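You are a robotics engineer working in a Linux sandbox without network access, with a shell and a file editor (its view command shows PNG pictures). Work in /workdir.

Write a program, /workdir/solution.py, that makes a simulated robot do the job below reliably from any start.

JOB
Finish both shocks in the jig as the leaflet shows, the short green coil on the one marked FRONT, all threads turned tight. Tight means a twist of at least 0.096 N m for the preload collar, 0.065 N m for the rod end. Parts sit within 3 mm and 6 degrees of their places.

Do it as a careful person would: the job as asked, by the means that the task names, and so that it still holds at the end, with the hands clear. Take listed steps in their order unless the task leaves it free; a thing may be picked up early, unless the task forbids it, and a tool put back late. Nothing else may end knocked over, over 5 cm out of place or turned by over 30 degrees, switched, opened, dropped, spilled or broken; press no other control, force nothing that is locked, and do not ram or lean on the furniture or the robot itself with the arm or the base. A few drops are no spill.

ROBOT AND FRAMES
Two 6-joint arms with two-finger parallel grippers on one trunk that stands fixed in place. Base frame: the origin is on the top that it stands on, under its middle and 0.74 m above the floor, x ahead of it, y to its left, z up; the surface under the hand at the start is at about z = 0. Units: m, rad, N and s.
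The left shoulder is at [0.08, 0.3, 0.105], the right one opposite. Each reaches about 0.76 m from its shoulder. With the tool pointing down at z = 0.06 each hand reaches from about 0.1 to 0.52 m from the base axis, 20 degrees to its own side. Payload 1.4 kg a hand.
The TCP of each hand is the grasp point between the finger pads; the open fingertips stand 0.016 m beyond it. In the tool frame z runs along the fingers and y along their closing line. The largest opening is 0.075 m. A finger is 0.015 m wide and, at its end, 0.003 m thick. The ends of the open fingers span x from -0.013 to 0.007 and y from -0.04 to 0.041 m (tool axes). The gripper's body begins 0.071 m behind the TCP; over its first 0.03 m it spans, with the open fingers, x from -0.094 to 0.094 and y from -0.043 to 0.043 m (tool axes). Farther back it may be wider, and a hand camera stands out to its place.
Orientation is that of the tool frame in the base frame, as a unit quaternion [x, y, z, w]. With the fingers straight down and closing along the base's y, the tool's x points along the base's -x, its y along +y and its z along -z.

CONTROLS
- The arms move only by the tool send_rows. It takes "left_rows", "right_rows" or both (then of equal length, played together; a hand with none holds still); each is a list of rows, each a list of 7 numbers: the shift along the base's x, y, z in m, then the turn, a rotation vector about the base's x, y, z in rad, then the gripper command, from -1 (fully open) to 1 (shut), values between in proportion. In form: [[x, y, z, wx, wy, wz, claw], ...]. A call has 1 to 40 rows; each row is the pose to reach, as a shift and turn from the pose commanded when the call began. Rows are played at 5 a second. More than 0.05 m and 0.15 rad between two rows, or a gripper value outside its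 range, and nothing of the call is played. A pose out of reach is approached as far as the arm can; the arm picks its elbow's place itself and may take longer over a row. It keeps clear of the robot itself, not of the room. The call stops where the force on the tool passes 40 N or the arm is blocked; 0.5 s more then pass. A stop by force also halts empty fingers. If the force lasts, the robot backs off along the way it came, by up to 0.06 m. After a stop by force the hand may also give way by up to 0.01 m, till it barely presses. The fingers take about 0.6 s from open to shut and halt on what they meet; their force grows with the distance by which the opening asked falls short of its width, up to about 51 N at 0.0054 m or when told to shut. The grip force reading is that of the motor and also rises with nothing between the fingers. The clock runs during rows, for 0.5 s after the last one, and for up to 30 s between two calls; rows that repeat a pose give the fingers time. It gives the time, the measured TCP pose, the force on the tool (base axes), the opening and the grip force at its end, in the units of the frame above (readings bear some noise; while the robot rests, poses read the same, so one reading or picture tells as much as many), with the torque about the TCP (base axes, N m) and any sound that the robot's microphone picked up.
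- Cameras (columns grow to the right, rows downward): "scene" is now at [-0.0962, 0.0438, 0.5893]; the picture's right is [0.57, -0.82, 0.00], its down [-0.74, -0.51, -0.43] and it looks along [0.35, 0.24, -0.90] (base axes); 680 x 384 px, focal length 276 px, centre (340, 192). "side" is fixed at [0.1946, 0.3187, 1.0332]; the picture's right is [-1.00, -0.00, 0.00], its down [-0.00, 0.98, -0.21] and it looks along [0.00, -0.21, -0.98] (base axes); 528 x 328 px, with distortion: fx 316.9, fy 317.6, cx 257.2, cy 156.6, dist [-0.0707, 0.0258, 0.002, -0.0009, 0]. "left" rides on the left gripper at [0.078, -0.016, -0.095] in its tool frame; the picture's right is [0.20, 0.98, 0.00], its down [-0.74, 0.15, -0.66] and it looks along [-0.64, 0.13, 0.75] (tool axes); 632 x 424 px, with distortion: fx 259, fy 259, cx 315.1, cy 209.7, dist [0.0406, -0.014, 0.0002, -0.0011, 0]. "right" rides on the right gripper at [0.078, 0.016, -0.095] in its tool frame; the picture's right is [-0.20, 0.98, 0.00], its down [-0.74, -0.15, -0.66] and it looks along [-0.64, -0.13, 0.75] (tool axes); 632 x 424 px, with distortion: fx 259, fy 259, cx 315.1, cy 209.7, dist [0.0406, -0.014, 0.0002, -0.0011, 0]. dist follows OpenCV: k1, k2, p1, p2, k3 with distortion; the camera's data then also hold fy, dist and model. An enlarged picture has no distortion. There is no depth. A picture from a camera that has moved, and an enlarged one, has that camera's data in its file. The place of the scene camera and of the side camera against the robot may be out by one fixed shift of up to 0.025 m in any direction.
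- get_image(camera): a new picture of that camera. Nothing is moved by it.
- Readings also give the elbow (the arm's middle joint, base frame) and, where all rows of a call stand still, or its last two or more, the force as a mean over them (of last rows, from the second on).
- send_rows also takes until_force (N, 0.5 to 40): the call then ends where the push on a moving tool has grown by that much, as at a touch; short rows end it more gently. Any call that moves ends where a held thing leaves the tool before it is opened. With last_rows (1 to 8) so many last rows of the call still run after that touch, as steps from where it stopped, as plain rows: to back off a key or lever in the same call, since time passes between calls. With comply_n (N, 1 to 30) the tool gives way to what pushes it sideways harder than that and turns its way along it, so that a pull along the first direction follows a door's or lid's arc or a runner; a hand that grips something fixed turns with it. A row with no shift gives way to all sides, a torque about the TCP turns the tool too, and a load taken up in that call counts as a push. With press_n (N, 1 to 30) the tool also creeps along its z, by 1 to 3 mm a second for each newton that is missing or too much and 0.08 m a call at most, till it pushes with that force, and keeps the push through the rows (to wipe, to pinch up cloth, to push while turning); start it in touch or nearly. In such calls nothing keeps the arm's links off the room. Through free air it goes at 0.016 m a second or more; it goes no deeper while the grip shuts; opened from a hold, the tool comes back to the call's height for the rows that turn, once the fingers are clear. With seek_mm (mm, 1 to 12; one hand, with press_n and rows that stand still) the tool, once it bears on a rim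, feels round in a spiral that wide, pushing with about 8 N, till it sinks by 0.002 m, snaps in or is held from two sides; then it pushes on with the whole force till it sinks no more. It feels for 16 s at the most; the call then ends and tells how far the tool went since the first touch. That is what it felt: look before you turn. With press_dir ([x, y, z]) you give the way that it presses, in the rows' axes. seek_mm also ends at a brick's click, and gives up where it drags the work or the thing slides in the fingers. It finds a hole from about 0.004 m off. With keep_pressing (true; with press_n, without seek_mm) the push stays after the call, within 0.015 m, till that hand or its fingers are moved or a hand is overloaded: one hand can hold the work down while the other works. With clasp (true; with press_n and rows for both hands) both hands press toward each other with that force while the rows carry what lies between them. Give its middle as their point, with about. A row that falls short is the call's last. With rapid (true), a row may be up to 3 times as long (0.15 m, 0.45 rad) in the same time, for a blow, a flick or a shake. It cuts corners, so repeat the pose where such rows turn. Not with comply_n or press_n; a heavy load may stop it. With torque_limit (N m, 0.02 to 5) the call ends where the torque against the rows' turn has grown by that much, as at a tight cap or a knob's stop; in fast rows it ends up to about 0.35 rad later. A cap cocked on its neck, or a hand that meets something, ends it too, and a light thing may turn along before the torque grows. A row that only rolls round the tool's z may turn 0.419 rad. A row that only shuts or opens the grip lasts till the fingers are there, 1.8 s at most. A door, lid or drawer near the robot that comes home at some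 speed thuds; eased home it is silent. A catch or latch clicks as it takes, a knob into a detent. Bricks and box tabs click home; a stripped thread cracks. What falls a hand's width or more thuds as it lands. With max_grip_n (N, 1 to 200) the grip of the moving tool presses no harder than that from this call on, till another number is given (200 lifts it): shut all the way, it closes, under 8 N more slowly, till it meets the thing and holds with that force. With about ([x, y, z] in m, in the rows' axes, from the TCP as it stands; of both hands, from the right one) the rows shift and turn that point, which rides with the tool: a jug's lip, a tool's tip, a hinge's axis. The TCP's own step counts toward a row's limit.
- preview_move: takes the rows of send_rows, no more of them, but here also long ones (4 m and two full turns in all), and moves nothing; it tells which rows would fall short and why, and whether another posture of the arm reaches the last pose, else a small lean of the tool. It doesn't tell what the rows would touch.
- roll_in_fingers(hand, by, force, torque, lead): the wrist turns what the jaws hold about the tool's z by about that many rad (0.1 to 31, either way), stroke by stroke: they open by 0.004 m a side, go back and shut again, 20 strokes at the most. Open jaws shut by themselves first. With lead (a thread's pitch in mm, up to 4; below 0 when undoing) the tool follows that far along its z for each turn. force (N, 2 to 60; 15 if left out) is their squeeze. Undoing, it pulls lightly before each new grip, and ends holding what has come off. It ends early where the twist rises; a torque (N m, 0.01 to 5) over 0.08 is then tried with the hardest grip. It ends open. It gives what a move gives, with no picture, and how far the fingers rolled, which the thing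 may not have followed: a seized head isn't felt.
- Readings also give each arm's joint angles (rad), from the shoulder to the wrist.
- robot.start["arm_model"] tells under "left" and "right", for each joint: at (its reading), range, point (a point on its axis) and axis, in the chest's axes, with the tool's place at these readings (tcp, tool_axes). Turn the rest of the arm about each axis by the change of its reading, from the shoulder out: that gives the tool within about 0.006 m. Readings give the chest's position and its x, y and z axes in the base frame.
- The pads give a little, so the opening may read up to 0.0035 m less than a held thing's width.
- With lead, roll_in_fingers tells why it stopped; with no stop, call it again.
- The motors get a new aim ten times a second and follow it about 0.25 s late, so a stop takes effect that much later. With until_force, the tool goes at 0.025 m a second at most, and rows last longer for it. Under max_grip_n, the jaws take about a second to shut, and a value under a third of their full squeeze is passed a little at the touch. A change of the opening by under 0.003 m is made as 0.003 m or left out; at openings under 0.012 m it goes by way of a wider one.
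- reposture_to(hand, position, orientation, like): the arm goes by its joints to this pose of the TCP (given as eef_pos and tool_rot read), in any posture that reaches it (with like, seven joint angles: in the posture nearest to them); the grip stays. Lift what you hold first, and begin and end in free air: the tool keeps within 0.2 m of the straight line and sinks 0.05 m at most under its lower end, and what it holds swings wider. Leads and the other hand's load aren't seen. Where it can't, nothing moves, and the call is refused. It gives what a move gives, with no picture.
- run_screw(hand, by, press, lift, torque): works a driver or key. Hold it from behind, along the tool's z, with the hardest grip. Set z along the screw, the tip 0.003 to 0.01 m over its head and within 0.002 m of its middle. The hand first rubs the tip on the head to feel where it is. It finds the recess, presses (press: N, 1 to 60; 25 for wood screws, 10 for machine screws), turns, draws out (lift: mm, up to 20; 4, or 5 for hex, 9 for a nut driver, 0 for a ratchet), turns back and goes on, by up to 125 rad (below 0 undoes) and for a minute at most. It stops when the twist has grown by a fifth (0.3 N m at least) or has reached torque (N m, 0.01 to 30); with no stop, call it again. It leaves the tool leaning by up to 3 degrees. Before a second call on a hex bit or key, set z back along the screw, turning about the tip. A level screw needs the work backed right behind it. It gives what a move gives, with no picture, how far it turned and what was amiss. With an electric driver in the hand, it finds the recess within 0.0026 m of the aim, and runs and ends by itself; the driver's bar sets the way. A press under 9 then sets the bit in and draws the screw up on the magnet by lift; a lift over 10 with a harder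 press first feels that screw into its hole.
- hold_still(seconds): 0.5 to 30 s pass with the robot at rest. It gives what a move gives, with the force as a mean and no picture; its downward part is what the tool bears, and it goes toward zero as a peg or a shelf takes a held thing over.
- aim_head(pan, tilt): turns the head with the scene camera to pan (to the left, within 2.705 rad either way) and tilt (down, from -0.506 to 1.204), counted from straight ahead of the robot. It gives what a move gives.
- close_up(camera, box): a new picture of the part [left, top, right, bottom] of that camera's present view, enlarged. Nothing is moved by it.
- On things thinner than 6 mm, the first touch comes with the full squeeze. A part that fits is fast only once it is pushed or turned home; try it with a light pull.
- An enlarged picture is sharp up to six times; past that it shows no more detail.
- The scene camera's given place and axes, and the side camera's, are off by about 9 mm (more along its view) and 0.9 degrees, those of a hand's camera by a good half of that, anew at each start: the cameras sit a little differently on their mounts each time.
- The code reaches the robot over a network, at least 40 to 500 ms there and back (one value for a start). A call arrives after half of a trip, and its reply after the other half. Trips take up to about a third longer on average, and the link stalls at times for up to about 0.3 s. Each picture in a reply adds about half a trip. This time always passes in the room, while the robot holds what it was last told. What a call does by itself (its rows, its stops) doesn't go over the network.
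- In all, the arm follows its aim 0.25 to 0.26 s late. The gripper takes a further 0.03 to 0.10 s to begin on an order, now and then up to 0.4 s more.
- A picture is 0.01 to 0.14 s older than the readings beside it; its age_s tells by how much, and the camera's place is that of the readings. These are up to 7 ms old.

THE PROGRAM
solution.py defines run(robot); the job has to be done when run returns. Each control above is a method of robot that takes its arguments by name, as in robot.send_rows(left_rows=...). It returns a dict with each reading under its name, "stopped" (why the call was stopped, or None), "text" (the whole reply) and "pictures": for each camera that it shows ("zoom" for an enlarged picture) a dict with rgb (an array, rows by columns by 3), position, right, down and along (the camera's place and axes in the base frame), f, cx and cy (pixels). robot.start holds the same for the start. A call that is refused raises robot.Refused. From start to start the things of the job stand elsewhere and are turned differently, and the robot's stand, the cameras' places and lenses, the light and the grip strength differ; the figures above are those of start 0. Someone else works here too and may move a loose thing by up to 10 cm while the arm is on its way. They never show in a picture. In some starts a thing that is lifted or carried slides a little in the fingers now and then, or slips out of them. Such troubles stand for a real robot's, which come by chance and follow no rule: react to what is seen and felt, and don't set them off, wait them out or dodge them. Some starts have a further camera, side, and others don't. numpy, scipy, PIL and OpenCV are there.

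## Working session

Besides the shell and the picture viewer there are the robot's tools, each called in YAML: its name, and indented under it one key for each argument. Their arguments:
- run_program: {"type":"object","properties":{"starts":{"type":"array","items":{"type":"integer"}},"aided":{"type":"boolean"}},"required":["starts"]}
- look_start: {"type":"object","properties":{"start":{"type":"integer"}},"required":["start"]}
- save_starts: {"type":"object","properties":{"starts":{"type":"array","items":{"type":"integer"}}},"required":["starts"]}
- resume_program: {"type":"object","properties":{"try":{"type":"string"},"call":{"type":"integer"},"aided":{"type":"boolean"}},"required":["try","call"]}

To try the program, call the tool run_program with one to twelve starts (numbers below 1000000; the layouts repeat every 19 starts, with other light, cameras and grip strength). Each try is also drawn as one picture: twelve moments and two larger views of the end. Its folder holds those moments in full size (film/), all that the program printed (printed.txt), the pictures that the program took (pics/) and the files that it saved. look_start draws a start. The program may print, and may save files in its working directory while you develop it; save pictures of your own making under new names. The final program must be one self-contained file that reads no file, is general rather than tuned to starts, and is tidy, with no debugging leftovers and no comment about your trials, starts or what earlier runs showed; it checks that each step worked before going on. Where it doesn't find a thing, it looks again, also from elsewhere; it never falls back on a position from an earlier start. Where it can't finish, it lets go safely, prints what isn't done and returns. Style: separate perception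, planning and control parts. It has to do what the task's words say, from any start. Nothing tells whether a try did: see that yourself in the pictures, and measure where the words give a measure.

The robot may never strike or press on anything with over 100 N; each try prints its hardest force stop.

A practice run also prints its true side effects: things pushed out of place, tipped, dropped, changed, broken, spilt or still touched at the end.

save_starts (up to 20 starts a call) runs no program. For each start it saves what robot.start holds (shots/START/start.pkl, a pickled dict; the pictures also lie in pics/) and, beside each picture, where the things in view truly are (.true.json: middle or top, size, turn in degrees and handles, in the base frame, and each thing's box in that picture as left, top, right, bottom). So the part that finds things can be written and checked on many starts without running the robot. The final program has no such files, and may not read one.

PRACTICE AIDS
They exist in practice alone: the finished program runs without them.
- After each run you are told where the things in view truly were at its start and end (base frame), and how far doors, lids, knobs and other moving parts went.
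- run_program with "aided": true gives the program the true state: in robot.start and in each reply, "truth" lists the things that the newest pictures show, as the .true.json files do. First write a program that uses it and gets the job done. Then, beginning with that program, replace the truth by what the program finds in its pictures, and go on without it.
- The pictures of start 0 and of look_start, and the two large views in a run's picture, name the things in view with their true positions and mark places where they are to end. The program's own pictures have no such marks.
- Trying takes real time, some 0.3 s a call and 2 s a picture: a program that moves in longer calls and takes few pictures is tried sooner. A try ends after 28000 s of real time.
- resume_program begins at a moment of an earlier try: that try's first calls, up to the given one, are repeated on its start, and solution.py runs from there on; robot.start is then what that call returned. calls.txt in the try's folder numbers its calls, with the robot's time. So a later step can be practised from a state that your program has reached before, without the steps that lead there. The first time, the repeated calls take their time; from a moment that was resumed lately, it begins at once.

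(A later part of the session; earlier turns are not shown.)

run_program:
  starts: [570,571,572,573,574,580,581,582,583,584,585,588]
  aided: false

```text
start 570: the program ran to its end; ended at 1438 s after 686 calls; force stops 0; side effects: none; picture: runs/050_start570/film.png
truly, at the start (base frame, m): short green coil middle [0.362, -0.037, 0.042], turned -96.0 degrees; spring cup middle [0.166, 0.072, 0.006], turned 87.0 degrees; long orange coil middle [0.313, 0.446, 0.042], turned 141.0 degrees; spring cup middle [0.191, 0.021, 0.006], turned -13.0 degrees; preload collar middle [0.163, -0.058, 0.005], turned -114.0 degrees; rod end middle [0.06, -0.124, 0.006], turned -133.0 degrees; preload collar middle [0.371, 0.381, 0.009], turned -68.0 degrees; rod end middle [0.399, 0.063, 0.006], turned -108.0 degrees; peg board middle [0.328, 0.315, 0.01], turned -81.0 degrees; stripped gear middle [0.309, -0.235, 0.02], turned -90.0 degrees; leaflet middle [0.529, -0.4, 0.133], turned -90.0 degrees; gear board middle [0.265, -0.235, 0.011], turned -90.0 degrees; leaflet middle [0.556, 0.183, 0.133], turned -85.0 degrees; new gear middle [0.221, -0.235, 0.02], turned -90.0 degrees; mug middle [0.57, 0.5, 0.048], turned 130.0 degrees; peg board middle [0.322, -0.06, 0.01], turned -96.0 degrees
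truly, at the end (base frame, m): short green coil middle [0.305, 0.152, 0.075], turned -111.0 degrees; spring cup middle [0.305, 0.068, 0.128], turned 56.0 degrees; long orange coil middle [0.305, 0.068, 0.083], turned 24.0 degrees; spring cup middle [0.304, 0.152, 0.112], turned 68.0 degrees; preload collar middle [0.305, 0.152, 0.036], turned -24.0 degrees; rod end middle [0.305, 0.152, 0.132], turned 54.0 degrees; preload collar middle [0.305, 0.068, 0.036], turned -148.0 degrees; rod end middle [0.305, 0.068, 0.148], turned 67.0 degrees; peg board middle [0.328, 0.315, 0.01], turned -82.0 degrees; stripped gear middle [0.309, -0.235, 0.02], turned -90.0 degrees; new gear middle [0.221, -0.235, 0.02], turned -90.0 degrees; gear board middle [0.265, -0.235, 0.011], turned -90.0 degrees; leaflet middle [0.529, -0.4, 0.133], turned -90.0 degrees; scrap tray middle [0.332, -0.57, 0.012], turned -90.0 degrees; leaflet middle [0.556, 0.183, 0.133], turned -85.0 degrees; clutch board middle [0.205, -0.605, 0.011], turned -90.0 degrees
Both shocks are finished.

start 571: the program ran to its end; ended at 1648 s after 701 calls; force stops 0; side effects: none; picture: runs/050_start571/film.png
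truly, at the start (base frame, m): short green coil middle [0.377, -0.14, 0.042], turned -88.0 degrees; spring cup middle [0.195, -0.195, 0.006], turned 68.0 degrees; long orange coil middle [0.23, 0.157, 0.05], turned -105.0 degrees; spring cup middle [0.301, -0.079, 0.013], turned -127.0 degrees; preload collar middle [0.359, 0.075, 0.005], turned 161.0 degrees; rod end middle [0.254, -0.021, 0.006], turned 89.0 degrees; preload collar middle [0.203, 0.018, 0.005], turned -18.0 degrees; rod end middle [0.364, 0.125, 0.006], turned -104.0 degrees; stripped gear middle [0.309, -0.335, 0.02], turned -90.0 degrees; gear board middle [0.265, -0.335, 0.011], turned -90.0 degrees; peg board middle [0.34, -0.168, 0.01], turned -88.0 degrees; new gear middle [0.221, -0.335, 0.02], turned -90.0 degrees; mug middle [0.57, 0.4, 0.048], turned 130.0 degrees; leaflet middle [0.529, -0.5, 0.133], turned -90.0 degrees; leaflet middle [0.536, 0.049, 0.133], turned -94.0 degrees; peg board middle [0.187, 0.14, 0.01], turned -105.0 degrees
truly, at the end (base frame, m): short green coil middle [0.305, 0.052, 0.075], turned -122.0 degrees; spring cup middle [0.305, 0.052, 0.112], turned 128.0 degrees; long orange coil middle [0.305, -0.032, 0.083], turned -100.0 degrees; spring cup middle [0.305, -0.032, 0.128], turned -97.0 degrees; preload collar middle [0.305, -0.032, 0.037], turned -166.0 degrees; rod end middle [0.305, -0.032, 0.148], turned -159.0 degrees; preload collar middle [0.305, 0.052, 0.037], turned 92.0 degrees; rod end middle [0.305, 0.052, 0.132], turned -10.0 degrees; stripped gear middle [0.309, -0.335, 0.02], turned -90.0 degrees; new gear middle [0.221, -0.335, 0.02], turned -90.0 degrees; gear board middle [0.265, -0.335, 0.011], turned -90.0 degrees; peg board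 middle [0.339, -0.169, 0.01], turned -88.0 degrees; peg board middle [0.187, 0.139, 0.01], turned -105.0 degrees; leaflet middle [0.529, -0.5, 0.133], turned -90.0 degrees; mug middle [0.57, 0.4, 0.048], turned 130.0 degrees; leaflet middle [0.536, 0.049, 0.133], turned -94.0 degrees
FRONT short green coil: the hand is held up; trying again
Both shocks are finished.

start 572: the program ran to its end; ended at 1782 s after 791 calls; force stops 0; side effects: none; picture: runs/050_start572/film.png
truly, at the start (base frame, m): short green coil middle [0.252, -0.039, 0.026], turned 162.0 degrees; spring cup middle [0.253, 0.159, 0.009], turned -144.0 degrees; long orange coil middle [0.26, 0.386, 0.042], turned -141.0 degrees; spring cup middle [0.052, 0.067, 0.006], turned 66.0 degrees; preload collar middle [0.33, -0.179, 0.005], turned 10.0 degrees; rod end middle [0.352, -0.17, 0.006], turned 3.0 degrees; preload collar middle [0.172, -0.008, 0.005], turned 87.0 degrees; rod end middle [0.334, -0.09, 0.006], turned 63.0 degrees; stripped gear middle [0.259, -0.285, 0.02], turned -90.0 degrees; leaflet middle [0.497, 0.076, 0.133], turned -84.0 degrees; peg board middle [0.235, 0.238, 0.01], turned -90.0 degrees; gear board middle [0.215, -0.285, 0.011], turned -90.0 degrees; peg board middle [0.22, -0.122, 0.01], turned -85.0 degrees; leaflet middle [0.485, -0.449, 0.133], turned -91.0 degrees; new gear middle [0.171, -0.285, 0.02], turned -90.0 degrees; mug middle [0.52, 0.45, 0.048], turned 130.0 degrees
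truly, at the end (base frame, m): short green coil middle [0.255, 0.102, 0.075], turned -55.0 degrees; spring cup middle [0.255, 0.102, 0.112], turned 164.0 degrees; long orange coil middle [0.255, 0.018, 0.083], turned 102.0 degrees; spring cup middle [0.255, 0.018, 0.128], turned -46.0 degrees; preload collar middle [0.255, 0.018, 0.036], turned 38.0 degrees; rod end middle [0.255, 0.018, 0.148], turned 160.0 degrees; preload collar middle [0.255, 0.102, 0.036], turned 116.0 degrees; rod end middle [0.255, 0.102, 0.132], turned -59.0 degrees; stripped gear middle [0.259, -0.285, 0.02], turned -90.0 degrees; gear board middle [0.215, -0.285, 0.011], turned -90.0 degrees; new gear middle [0.171, -0.285, 0.02], turned -90.0 degrees; peg board middle [0.235, 0.238, 0.01], turned -90.0 degrees; leaflet middle [0.485, -0.449, 0.133], turned -91.0 degrees; peg board middle [0.22, -0.122, 0.01], turned -85.0 degrees; mug middle [0.52, 0.45, 0.048], turned 130.0 degrees; scrap tray middle [0.282, -0.62, 0.012], turned -90.0 degrees
REAR spring cup: the spring cup is not where it was; trying again
Both shocks are finished.

start 573: the program ran to its end; ended at 1468 s after 688 calls; force stops 0; side effects: none; picture: runs/050_start573/film.png
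truly, at the start (base frame, m): short green coil middle [0.381, -0.086, 0.013], turned -162.0 degrees; spring cup middle [0.355, 0.053, 0.006], turned 141.0 degrees; long orange coil middle [0.346, 0.117, 0.013], turned 149.0 degrees; spring cup middle [0.108, -0.102, 0.006], turned -45.0 degrees; preload collar middle [0.167, -0.064, 0.005], turned -82.0 degrees; rod end middle [0.187, 0.015, 0.006], turned -177.0 degrees; preload collar middle [0.319, -0.058, 0.005], turned 124.0 degrees; rod end middle [0.134, 0.116, 0.006], turned 46.0 degrees; mug middle [0.52, 0.4, 0.048], turned 130.0 degrees; stripped gear middle [0.259, -0.335, 0.02], turned -90.0 degrees; peg board middle [0.235, -0.168, 0.01], turned -90.0 degrees; peg board middle [0.235, 0.188, 0.01], turned -90.0 degrees; gear board middle [0.215, -0.335, 0.011], turned -90.0 degrees; new gear middle [0.171, -0.335, 0.02], turned -90.0 degrees; leaflet middle [0.514, 0.028, 0.133], turned -86.0 degrees; leaflet middle [0.479, -0.5, 0.133], turned -90.0 degrees
truly, at the end (base frame, m): short green coil middle [0.255, 0.052, 0.075], turned -21.0 degrees; spring cup middle [0.255, 0.052, 0.112], turned -152.0 degrees; long orange coil middle [0.255, -0.032, 0.083], turned -3.0 degrees; spring cup middle [0.255, -0.032, 0.128], turned 43.0 degrees; preload collar middle [0.255, -0.032, 0.036], turned 18.0 degrees; rod end middle [0.255, 0.052, 0.132], turned -71.0 degrees; preload collar middle [0.255, 0.052, 0.036], turned -176.0 degrees; rod end middle [0.255, -0.032, 0.148], turned 151.0 degrees; stripped gear middle [0.259, -0.335, 0.02], turned -90.0 degrees; gear board middle [0.215, -0.335, 0.011], turned -90.0 degrees; new gear middle [0.171, -0.335, 0.02], turned -90.0 degrees; peg board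 middle [0.235, 0.188, 0.01], turned -90.0 degrees; peg board middle [0.235, -0.168, 0.01], turned -90.0 degrees; leaflet middle [0.479, -0.5, 0.133], turned -90.0 degrees; mug middle [0.52, 0.4, 0.048], turned 130.0 degrees; leaflet middle [0.514, 0.028, 0.133], turned -86.0 degrees
FRONT preload collar: the preload collar is not where it was; trying again
Both shocks are finished.

start 574: the program ran to its end; ended at 1518 s after 637 calls; force stops 0; side effects: none; picture: runs/050_start574/film.png
truly, at the start (base frame, m): short green coil middle [0.294, -0.04, 0.013], turned -56.0 degrees; spring cup middle [0.225, 0.038, 0.006], turned -104.0 degrees; long orange coil middle [0.332, 0.389, 0.013], turned -14.0 degrees; spring cup middle [0.165, 0.162, 0.006], turned -77.0 degrees; preload collar middle [0.393, -0.149, 0.005], turned -112.0 degrees; rod end middle [0.374, -0.008, 0.006], turned -106.0 degrees; preload collar middle [0.214, 0.109, 0.005], turned 24.0 degrees; rod end middle [0.26, 0.051, 0.006], turned 6.0 degrees; stripped gear middle [0.309, -0.235, 0.02], turned -90.0 degrees; leaflet middle [0.529, -0.4, 0.133], turned -90.0 degrees; peg board middle [0.269, 0.294, 0.01], turned -104.0 degrees; gear board middle [0.265, -0.235, 0.011], turned -90.0 degrees; leaflet middle [0.533, 0.145, 0.133], turned -94.0 degrees; new gear middle [0.221, -0.235, 0.02], turned -90.0 degrees; mug middle [0.57, 0.5, 0.048], turned 130.0 degrees; scrap tray middle [0.332, -0.57, 0.012], turned -90.0 degrees
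truly, at the end (base frame, m): short green coil middle [0.305, 0.151, 0.075], turned -55.0 degrees; spring cup middle [0.305, 0.068, 0.128], turned -76.0 degrees; long orange coil middle [0.304, 0.068, 0.083], turned 164.0 degrees; spring cup middle [0.305, 0.152, 0.112], turned -137.0 degrees; preload collar middle [0.305, 0.152, 0.037], turned -43.0 degrees; rod end middle [0.305, 0.152, 0.132], turned 9.0 degrees; preload collar middle [0.305, 0.068, 0.036], turned -65.0 degrees; rod end middle [0.305, 0.068, 0.148], turned -29.0 degrees; peg board middle [0.269, 0.294, 0.01], turned -104.0 degrees; stripped gear middle [0.309, -0.235, 0.02], turned -90.0 degrees; new gear middle [0.221, -0.235, 0.02], turned -90.0 degrees; gear board middle [0.265, -0.235, 0.011], turned -90.0 degrees; leaflet middle [0.529, -0.4, 0.133], turned -90.0 degrees; scrap tray middle [0.332, -0.57, 0.012], turned -90.0 degrees; leaflet middle [0.533, 0.145, 0.133], turned -94.0 degrees; peg board middle [0.19, -0.075, 0.01], turned -121.0 degrees
Both shocks are finished.

start 580: the program ran to its end; ended at 1525 s after 737 calls; force stops 0; side effects: none; picture: runs/050_start580/film.png
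truly, at the start (base frame, m): short green coil middle [0.26, -0.109, 0.02], turned -157.0 degrees; spring cup middle [0.383, -0.257, 0.006], turned -136.0 degrees; long orange coil middle [0.401, 0.13, 0.013], turned -26.0 degrees; spring cup middle [0.409, 0.076, 0.006], turned -170.0 degrees; preload collar middle [0.141, -0.068, 0.005], turned 158.0 degrees; rod end middle [0.393, -0.121, 0.006], turned 168.0 degrees; preload collar middle [0.257, 0.036, 0.005], turned 130.0 degrees; rod end middle [0.46, 0.288, 0.006], turned 169.0 degrees; stripped gear middle [0.309, -0.335, 0.02], turned -90.0 degrees; gear board middle [0.265, -0.335, 0.011], turned -90.0 degrees; peg board middle [0.285, 0.188, 0.01], turned -90.0 degrees; peg board middle [0.285, -0.168, 0.01], turned -90.0 degrees; new gear middle [0.221, -0.335, 0.02], turned -90.0 degrees; mug middle [0.57, 0.4, 0.048], turned 130.0 degrees; leaflet middle [0.529, -0.5, 0.133], turned -90.0 degrees; leaflet middle [0.55, 0.029, 0.133], turned -85.0 degrees
truly, at the end (base frame, m): short green coil middle [0.305, 0.052, 0.075], turned -87.0 degrees; spring cup middle [0.305, -0.032, 0.128], turned -177.0 degrees; long orange coil middle [0.305, -0.032, 0.083], turned 163.0 degrees; spring cup middle [0.305, 0.052, 0.112], turned -103.0 degrees; preload collar middle [0.305, 0.052, 0.036], turned -143.0 degrees; rod end middle [0.305, 0.052, 0.132], turned -76.0 degrees; preload collar middle [0.305, -0.032, 0.037], turned 161.0 degrees; rod end middle [0.305, -0.032, 0.148], turned -160.0 degrees; stripped gear middle [0.309, -0.335, 0.02], turned -90.0 degrees; new gear middle [0.221, -0.335, 0.02], turned -90.0 degrees; gear board middle [0.265, -0.335, 0.011], turned -90.0 degrees; peg board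 middle [0.285, 0.188, 0.01], turned -90.0 degrees; peg board middle [0.285, -0.168, 0.01], turned -90.0 degrees; leaflet middle [0.529, -0.5, 0.133], turned -90.0 degrees; mug middle [0.57, 0.4, 0.048], turned 130.0 degrees; scrap tray middle [0.332, -0.67, 0.012], turned -90.0 degrees
REAR long orange coil: the hand is held up; trying again
Both shocks are finished.

start 581: the program ran to its end; ended at 1386 s after 642 calls; force stops 0; side effects: none; picture: runs/050_start581/film.png
truly, at the start (base frame, m): short green coil middle [0.323, -0.141, 0.042], turned -90.0 degrees; spring cup middle [0.388, -0.05, 0.006], turned -89.0 degrees; long orange coil middle [0.241, 0.114, 0.05], turned -50.0 degrees; spring cup middle [0.213, 0.343, 0.006], turned -76.0 degrees; preload collar middle [0.1, -0.14, 0.005], turned 41.0 degrees; rod end middle [0.183, -0.039, 0.006], turned 83.0 degrees; preload collar middle [0.393, 0.11, 0.005], turned -67.0 degrees; rod end middle [0.169, -0.138, 0.006], turned 50.0 degrees; stripped gear middle [0.309, -0.335, 0.02], turned -90.0 degrees; gear board middle [0.265, -0.335, 0.011], turned -90.0 degrees; peg board middle [0.285, -0.168, 0.01], turned -90.0 degrees; mug middle [0.57, 0.4, 0.048], turned 130.0 degrees; leaflet middle [0.529, -0.5, 0.133], turned -90.0 degrees; leaflet middle [0.546, 0.081, 0.133], turned -94.0 degrees; peg board middle [0.208, 0.073, 0.01], turned -106.0 degrees; scrap tray middle [0.332, -0.67, 0.012], turned -90.0 degrees
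truly, at the end (base frame, m): short green coil middle [0.305, 0.052, 0.075], turned -75.0 degrees; spring cup middle [0.305, 0.052, 0.112], turned -22.0 degrees; long orange coil middle [0.305, -0.032, 0.083], turned -85.0 degrees; spring cup middle [0.304, -0.032, 0.128], turned 140.0 degrees; preload collar middle [0.305, -0.032, 0.036], turned 175.0 degrees; rod end middle [0.305, -0.032, 0.148], turned 14.0 degrees; preload collar middle [0.305, 0.052, 0.036], turned -56.0 degrees; rod end middle [0.305, 0.052, 0.132], turned 74.0 degrees; stripped gear middle [0.309, -0.335, 0.02], turned -90.0 degrees; gear board middle [0.265, -0.335, 0.011], turned -90.0 degrees; peg board middle [0.285, -0.168, 0.01], turned -90.0 degrees; leaflet middle [0.529, -0.5, 0.133], turned -90.0 degrees; peg board middle [0.208, 0.073, 0.01], turned -106.0 degrees; mug middle [0.57, 0.4, 0.048], turned 130.0 degrees; leaflet middle [0.546, 0.081, 0.133], turned -94.0 degrees; scrap tray middle [0.332, -0.67, 0.012], turned -90.0 degrees
Both shocks are finished.

start 582: the program ran to its end; ended at 1500 s after 727 calls; force stops 0; side effects: none; picture: runs/050_start582/film.png
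truly, at the start (base frame, m): short green coil middle [0.331, -0.037, 0.034], turned 163.0 degrees; spring cup middle [0.165, -0.009, 0.006], turned 94.0 degrees; long orange coil middle [0.323, 0.132, 0.042], turned 177.0 degrees; spring cup middle [0.196, 0.091, 0.006], turned 51.0 degrees; preload collar middle [0.112, -0.03, 0.005], turned -145.0 degrees; rod end middle [0.341, -0.092, 0.006], turned -82.0 degrees; preload collar middle [0.094, 0.125, 0.005], turned 123.0 degrees; rod end middle [0.117, 0.206, 0.006], turned 7.0 degrees; mug middle [0.52, 0.4, 0.048], turned 130.0 degrees; stripped gear middle [0.259, -0.335, 0.02], turned -90.0 degrees; peg board middle [0.235, -0.168, 0.01], turned -90.0 degrees; peg board middle [0.235, 0.188, 0.01], turned -90.0 degrees; gear board middle [0.215, -0.335, 0.011], turned -90.0 degrees; leaflet middle [0.493, 0.061, 0.133], turned -97.0 degrees; new gear middle [0.171, -0.335, 0.02], turned -90.0 degrees; leaflet middle [0.483, -0.5, 0.133], turned -91.0 degrees
truly, at the end (base frame, m): short green coil middle [0.255, 0.052, 0.075], turned 121.0 degrees; spring cup middle [0.256, 0.052, 0.112], turned 178.0 degrees; long orange coil middle [0.255, -0.032, 0.083], turned 113.0 degrees; spring cup middle [0.255, -0.032, 0.128], turned 24.0 degrees; preload collar middle [0.255, 0.052, 0.036], turned -53.0 degrees; rod end middle [0.255, 0.052, 0.132], turned -85.0 degrees; preload collar middle [0.255, -0.032, 0.036], turned 2.0 degrees; rod end middle [0.255, -0.032, 0.148], turned -139.0 degrees; stripped gear middle [0.259, -0.335, 0.02], turned -90.0 degrees; gear board middle [0.215, -0.335, 0.011], turned -90.0 degrees; new gear middle [0.171, -0.335, 0.02], turned -90.0 degrees; peg board middle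 [0.235, 0.188, 0.01], turned -90.0 degrees; peg board middle [0.235, -0.168, 0.01], turned -90.0 degrees; leaflet middle [0.483, -0.5, 0.133], turned -91.0 degrees; mug middle [0.52, 0.4, 0.048], turned 130.0 degrees; leaflet middle [0.493, 0.061, 0.133], turned -97.0 degrees
Both shocks are finished.

start 583: the program ran to its end; ended at 2013 s after 899 calls; force stops 0; side effects: none; picture: runs/050_start583/film.png
truly, at the start (base frame, m): short green coil middle [0.247, -0.088, 0.034], turned 3.0 degrees; spring cup middle [0.137, -0.14, 0.006], turned -113.0 degrees; long orange coil middle [0.424, 0.158, 0.013], turned 163.0 degrees; spring cup middle [0.174, -0.086, 0.006], turned 118.0 degrees; preload collar middle [0.391, -0.204, 0.005], turned -172.0 degrees; rod end middle [0.369, -0.012, 0.006], turned -29.0 degrees; preload collar middle [0.48, 0.175, 0.005], turned -8.0 degrees; rod end middle [0.141, 0.175, 0.006], turned -30.0 degrees; peg board middle [0.285, -0.268, 0.01], turned -90.0 degrees; mug middle [0.57, 0.3, 0.048], turned 130.0 degrees; stripped gear middle [0.309, -0.435, 0.02], turned -90.0 degrees; gear board middle [0.265, -0.435, 0.011], turned -90.0 degrees; new gear middle [0.221, -0.435, 0.02], turned -90.0 degrees; peg board middle [0.295, 0.079, 0.01], turned -100.0 degrees; leaflet middle [0.556, -0.072, 0.133], turned -87.0 degrees; leaflet middle [0.529, -0.6, 0.133], turned -90.0 degrees
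truly, at the end (base frame, m): short green coil middle [0.305, -0.047, 0.075], turned -77.0 degrees; spring cup middle [0.305, -0.132, 0.128], turned -38.0 degrees; long orange coil middle [0.304, -0.132, 0.083], turned 93.0 degrees; spring cup middle [0.305, -0.047, 0.112], turned -173.0 degrees; preload collar middle [0.305, -0.048, 0.036], turned 123.0 degrees; rod end middle [0.305, -0.132, 0.148], turned 11.0 degrees; preload collar middle [0.305, -0.132, 0.036], turned 71.0 degrees; rod end middle [0.305, -0.048, 0.132], turned -9.0 degrees; peg board middle [0.285, -0.268, 0.01], turned -90.0 degrees; stripped gear middle [0.309, -0.435, 0.02], turned -90.0 degrees; new gear middle [0.221, -0.435, 0.02], turned -90.0 degrees; gear board middle [0.265, -0.435, 0.011], turned -90.0 degrees; peg board middle [0.295, 0.079, 0.01], turned -100.0 degrees; mug middle [0.57, 0.3, 0.048], turned 130.0 degrees; leaflet middle [0.529, -0.6, 0.133], turned -90.0 degrees; leaflet middle [0.556, -0.072, 0.133], turned -87.0 degrees
REAR preload collar: the hand is held up; trying again
REAR preload collar: the preload collar is not where it was; trying again
FRONT rod end: stopped in row 14 (left hand): the held thing left the tool; the commanded pose is now the measured one; trying again
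Both shocks are finished.

start 584: the program ran to its end; ended at 1740 s after 713 calls; force stops 0; side effects: none; picture: runs/050_start584/film.png
truly, at the start (base frame, m): short green coil middle [0.363, 0.082, 0.034], turned -127.0 degrees; spring cup middle [0.245, -0.121, 0.014], turned 90.0 degrees; long orange coil middle [0.292, 0.324, 0.05], turned -82.0 degrees; spring cup middle [0.161, 0.168, 0.006], turned -80.0 degrees; preload collar middle [0.259, 0.2, 0.005], turned -1.0 degrees; rod end middle [0.166, 0.1, 0.006], turned -11.0 degrees; preload collar middle [0.179, 0.022, 0.005], turned 69.0 degrees; rod end middle [0.256, 0.137, 0.006], turned -14.0 degrees; stripped gear middle [0.309, -0.235, 0.02], turned -90.0 degrees; leaflet middle [0.529, -0.4, 0.133], turned -90.0 degrees; peg board middle [0.258, 0.292, 0.01], turned -82.0 degrees; gear board middle [0.265, -0.235, 0.011], turned -90.0 degrees; new gear middle [0.221, -0.235, 0.02], turned -90.0 degrees; leaflet middle [0.538, 0.128, 0.133], turned -100.0 degrees; peg board middle [0.293, -0.1, 0.01], turned -61.0 degrees; mug middle [0.57, 0.5, 0.048], turned 130.0 degrees
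truly, at the end (base frame, m): short green coil middle [0.305, 0.152, 0.075], turned -67.0 degrees; spring cup middle [0.305, 0.068, 0.128], turned 137.0 degrees; long orange coil middle [0.305, 0.068, 0.083], turned -163.0 degrees; spring cup middle [0.305, 0.152, 0.112], turned -172.0 degrees; preload collar middle [0.305, 0.068, 0.036], turned -80.0 degrees; rod end middle [0.305, 0.068, 0.148], turned 155.0 degrees; preload collar middle [0.305, 0.152, 0.036], turned -163.0 degrees; rod end middle [0.305, 0.152, 0.132], turned -40.0 degrees; peg board middle [0.258, 0.292, 0.01], turned -82.0 degrees; stripped gear middle [0.309, -0.235, 0.02], turned -90.0 degrees; new gear middle [0.221, -0.235, 0.02], turned -90.0 degrees; gear board middle [0.265, -0.235, 0.011], turned -90.0 degrees; leaflet middle [0.529, -0.4, 0.133], turned -90.0 degrees; peg board middle [0.29, -0.101, 0.01], turned -61.0 degrees; scrap tray middle [0.332, -0.57, 0.012], turned -90.0 degrees; leaflet middle [0.538, 0.128, 0.133], turned -100.0 degrees
REAR preload collar: no free path; trying again
Both shocks are finished.

start 585: the program ran to its end; ended at 1579 s after 780 calls; force stops 0; side effects: none; picture: runs/050_start585/film.png
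truly, at the start (base frame, m): short green coil middle [0.343, -0.208, 0.013], turned -116.0 degrees; spring cup middle [0.153, -0.253, 0.006], turned -130.0 degrees; long orange coil middle [0.351, 0.2, 0.042], turned 129.0 degrees; spring cup middle [0.215, -0.102, 0.006], turned -132.0 degrees; preload collar middle [0.225, -0.224, 0.009], turned -49.0 degrees; rod end middle [0.396, -0.359, 0.006], turned -57.0 degrees; preload collar middle [0.186, 0.236, 0.005], turned -81.0 degrees; rod end middle [0.224, 0.109, 0.014], turned -170.0 degrees; peg board middle [0.286, -0.281, 0.01], turned -87.0 degrees; stripped gear middle [0.309, -0.435, 0.02], turned -90.0 degrees; gear board middle [0.265, -0.435, 0.011], turned -90.0 degrees; new gear middle [0.221, -0.435, 0.02], turned -90.0 degrees; mug middle [0.57, 0.3, 0.048], turned 130.0 degrees; leaflet middle [0.472, -0.102, 0.133], turned -88.0 degrees; peg board middle [0.27, 0.102, 0.01], turned -96.0 degrees; leaflet middle [0.529, -0.6, 0.133], turned -90.0 degrees
truly, at the end (base frame, m): short green coil middle [0.305, -0.049, 0.075], turned -76.0 degrees; spring cup middle [0.305, -0.132, 0.128], turned -172.0 degrees; long orange coil middle [0.306, -0.132, 0.083], turned 41.0 degrees; spring cup middle [0.305, -0.048, 0.112], turned -45.0 degrees; preload collar middle [0.305, -0.048, 0.036], turned -149.0 degrees; rod end middle [0.305, -0.048, 0.132], turned 25.0 degrees; preload collar middle [0.305, -0.132, 0.036], turned -23.0 degrees; rod end middle [0.305, -0.132, 0.148], turned 16.0 degrees; peg board middle [0.291, -0.281, 0.01], turned -88.0 degrees; stripped gear middle [0.309, -0.435, 0.02], turned -90.0 degrees; new gear middle [0.221, -0.435, 0.02], turned -90.0 degrees; gear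 board middle [0.265, -0.435, 0.011], turned -90.0 degrees; peg board middle [0.27, 0.102, 0.01], turned -96.0 degrees; leaflet middle [0.472, -0.102, 0.133], turned -88.0 degrees; mug middle [0.57, 0.3, 0.048], turned 130.0 degrees; leaflet middle [0.529, -0.6, 0.133], turned -90.0 degrees
FRONT short green coil: the hand is held up; trying again
Both shocks are finished.

start 588: the program ran to its end; ended at 1509 s after 715 calls; force stops 0; side effects: none; picture: runs/050_start588/film.png
truly, at the start (base frame, m): short green coil middle [0.339, -0.098, 0.034], turned -150.0 degrees; spring cup middle [0.403, -0.079, 0.006], turned 77.0 degrees; long orange coil middle [0.389, 0.047, 0.042], turned -144.0 degrees; spring cup middle [0.261, 0.036, 0.006], turned 136.0 degrees; preload collar middle [0.401, -0.159, 0.005], turned 178.0 degrees; rod end middle [0.13, -0.196, 0.006], turned 103.0 degrees; preload collar middle [0.463, 0.282, 0.005], turned 43.0 degrees; rod end middle [0.205, -0.042, 0.006], turned 17.0 degrees; stripped gear middle [0.309, -0.335, 0.02], turned -90.0 degrees; gear board middle [0.265, -0.335, 0.011], turned -90.0 degrees; peg board middle [0.285, 0.188, 0.01], turned -90.0 degrees; peg board middle [0.285, -0.168, 0.01], turned -90.0 degrees; new gear middle [0.221, -0.335, 0.02], turned -90.0 degrees; mug middle [0.57, 0.4, 0.048], turned 130.0 degrees; leaflet middle [0.529, -0.5, 0.133], turned -90.0 degrees; leaflet middle [0.554, 0.001, 0.133], turned -90.0 degrees
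truly, at the end (base frame, m): short green coil middle [0.306, 0.052, 0.075], turned -75.0 degrees; spring cup middle [0.305, 0.052, 0.112], turned 125.0 degrees; long orange coil middle [0.306, -0.032, 0.083], turned -169.0 degrees; spring cup middle [0.306, -0.032, 0.128], turned -108.0 degrees; preload collar middle [0.305, -0.032, 0.036], turned 149.0 degrees; rod end middle [0.305, 0.052, 0.132], turned 117.0 degrees; preload collar middle [0.305, 0.052, 0.037], turned 51.0 degrees; rod end middle [0.305, -0.032, 0.148], turned 159.0 degrees; stripped gear middle [0.309, -0.335, 0.02], turned -90.0 degrees; new gear middle [0.221, -0.335, 0.02], turned -90.0 degrees; gear board middle [0.265, -0.335, 0.011], turned -90.0 degrees; peg board middle [0.285, 0.188, 0.01], turned -90.0 degrees; peg board middle [0.285, -0.168, 0.01], turned -90.0 degrees; leaflet middle [0.529, -0.5, 0.133], turned -90.0 degrees; mug middle [0.57, 0.4, 0.048], turned 130.0 degrees; scrap tray middle [0.332, -0.67, 0.012], turned -90.0 degrees
Both shocks are finished.
```

```bash
cd /workdir && ls runs | tail -15 && wc -l solution.py && cat src/*.py | diff - solution.py && echo same && cat runs/050_start583/printed.txt | tail -40
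```

```text
049_start57015
049_start5705
049_start760008
050_start570
050_start571
050_start572
050_start573
050_start574
050_start580
050_start581
050_start582
050_start583
050_start584
050_start585
050_start588
2370 solution.py
same
REAR preload collar: the hand is held up; trying again
REAR preload collar: the preload collar is not where it was; trying again
FRONT rod end: stopped in row 14 (left hand): the held thing left the tool; the commanded pose is now the measured one; trying again
Both shocks are finished.
```

```bash
cd /workdir && ls runs/050_start583 && ls runs/050_start583/pics | grep png | wc -l && grep -n -i "left the tool" runs/050_start583/calls.txt | head; wc -l runs/050_start583/calls.txt; head -5 runs/050_start583/calls.txt; cat pm.py; ls src; wc -l src/*
```

```text
calls.txt
film
film.png
pics
printed.txt
solution.py
236
899 runs/050_start583/calls.txt
1 2.0 s send_rows
2 4.0 s send_rows
3 5.6 s send_rows
4 5.7 s close_up
5 7.7 s send_rows
import sys,cv2,numpy as np
r=sys.argv[1];cols=int(sys.argv[2]);W=int(sys.argv[3]);ims=[]
for n in sys.argv[4].split(','):
    im=cv2.imread(f'runs/{r}/pics/{int(n):03d}_zoom.png');s=min(W/im.shape[1],W*.8/im.shape[0]);im=cv2.resize(im,None,fx=s,fy=s,interpolation=cv2.INTER_AREA)
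    c=np.zeros((int(W*.8)+1,W+1,3),np.uint8);c[:im.shape[0],:im.shape[1]]=im;cv2.putText(c,n,(3,16),0,.55,(0,255,255),1);ims.append(c)
while len(ims)%cols: ims.append(0*ims[0])
cv2.imwrite('v/a.png',np.vstack([np.hstack(ims[i:i+cols]) for i in range(0,len(ims),cols)]))
a_geometry.py
b_shapes.py
c_vision.py
d_calib.py
e_survey.py
f_plan.py
g_task.py
h_arm.py
i_job.py
   187 src/a_geometry.py
   177 src/b_shapes.py
   257 src/c_vision.py
   110 src/d_calib.py
   248 src/e_survey.py
   192 src/f_plan.py
   421 src/g_task.py
   197 src/h_arm.py
   581 src/i_job.py
  2370 total
```

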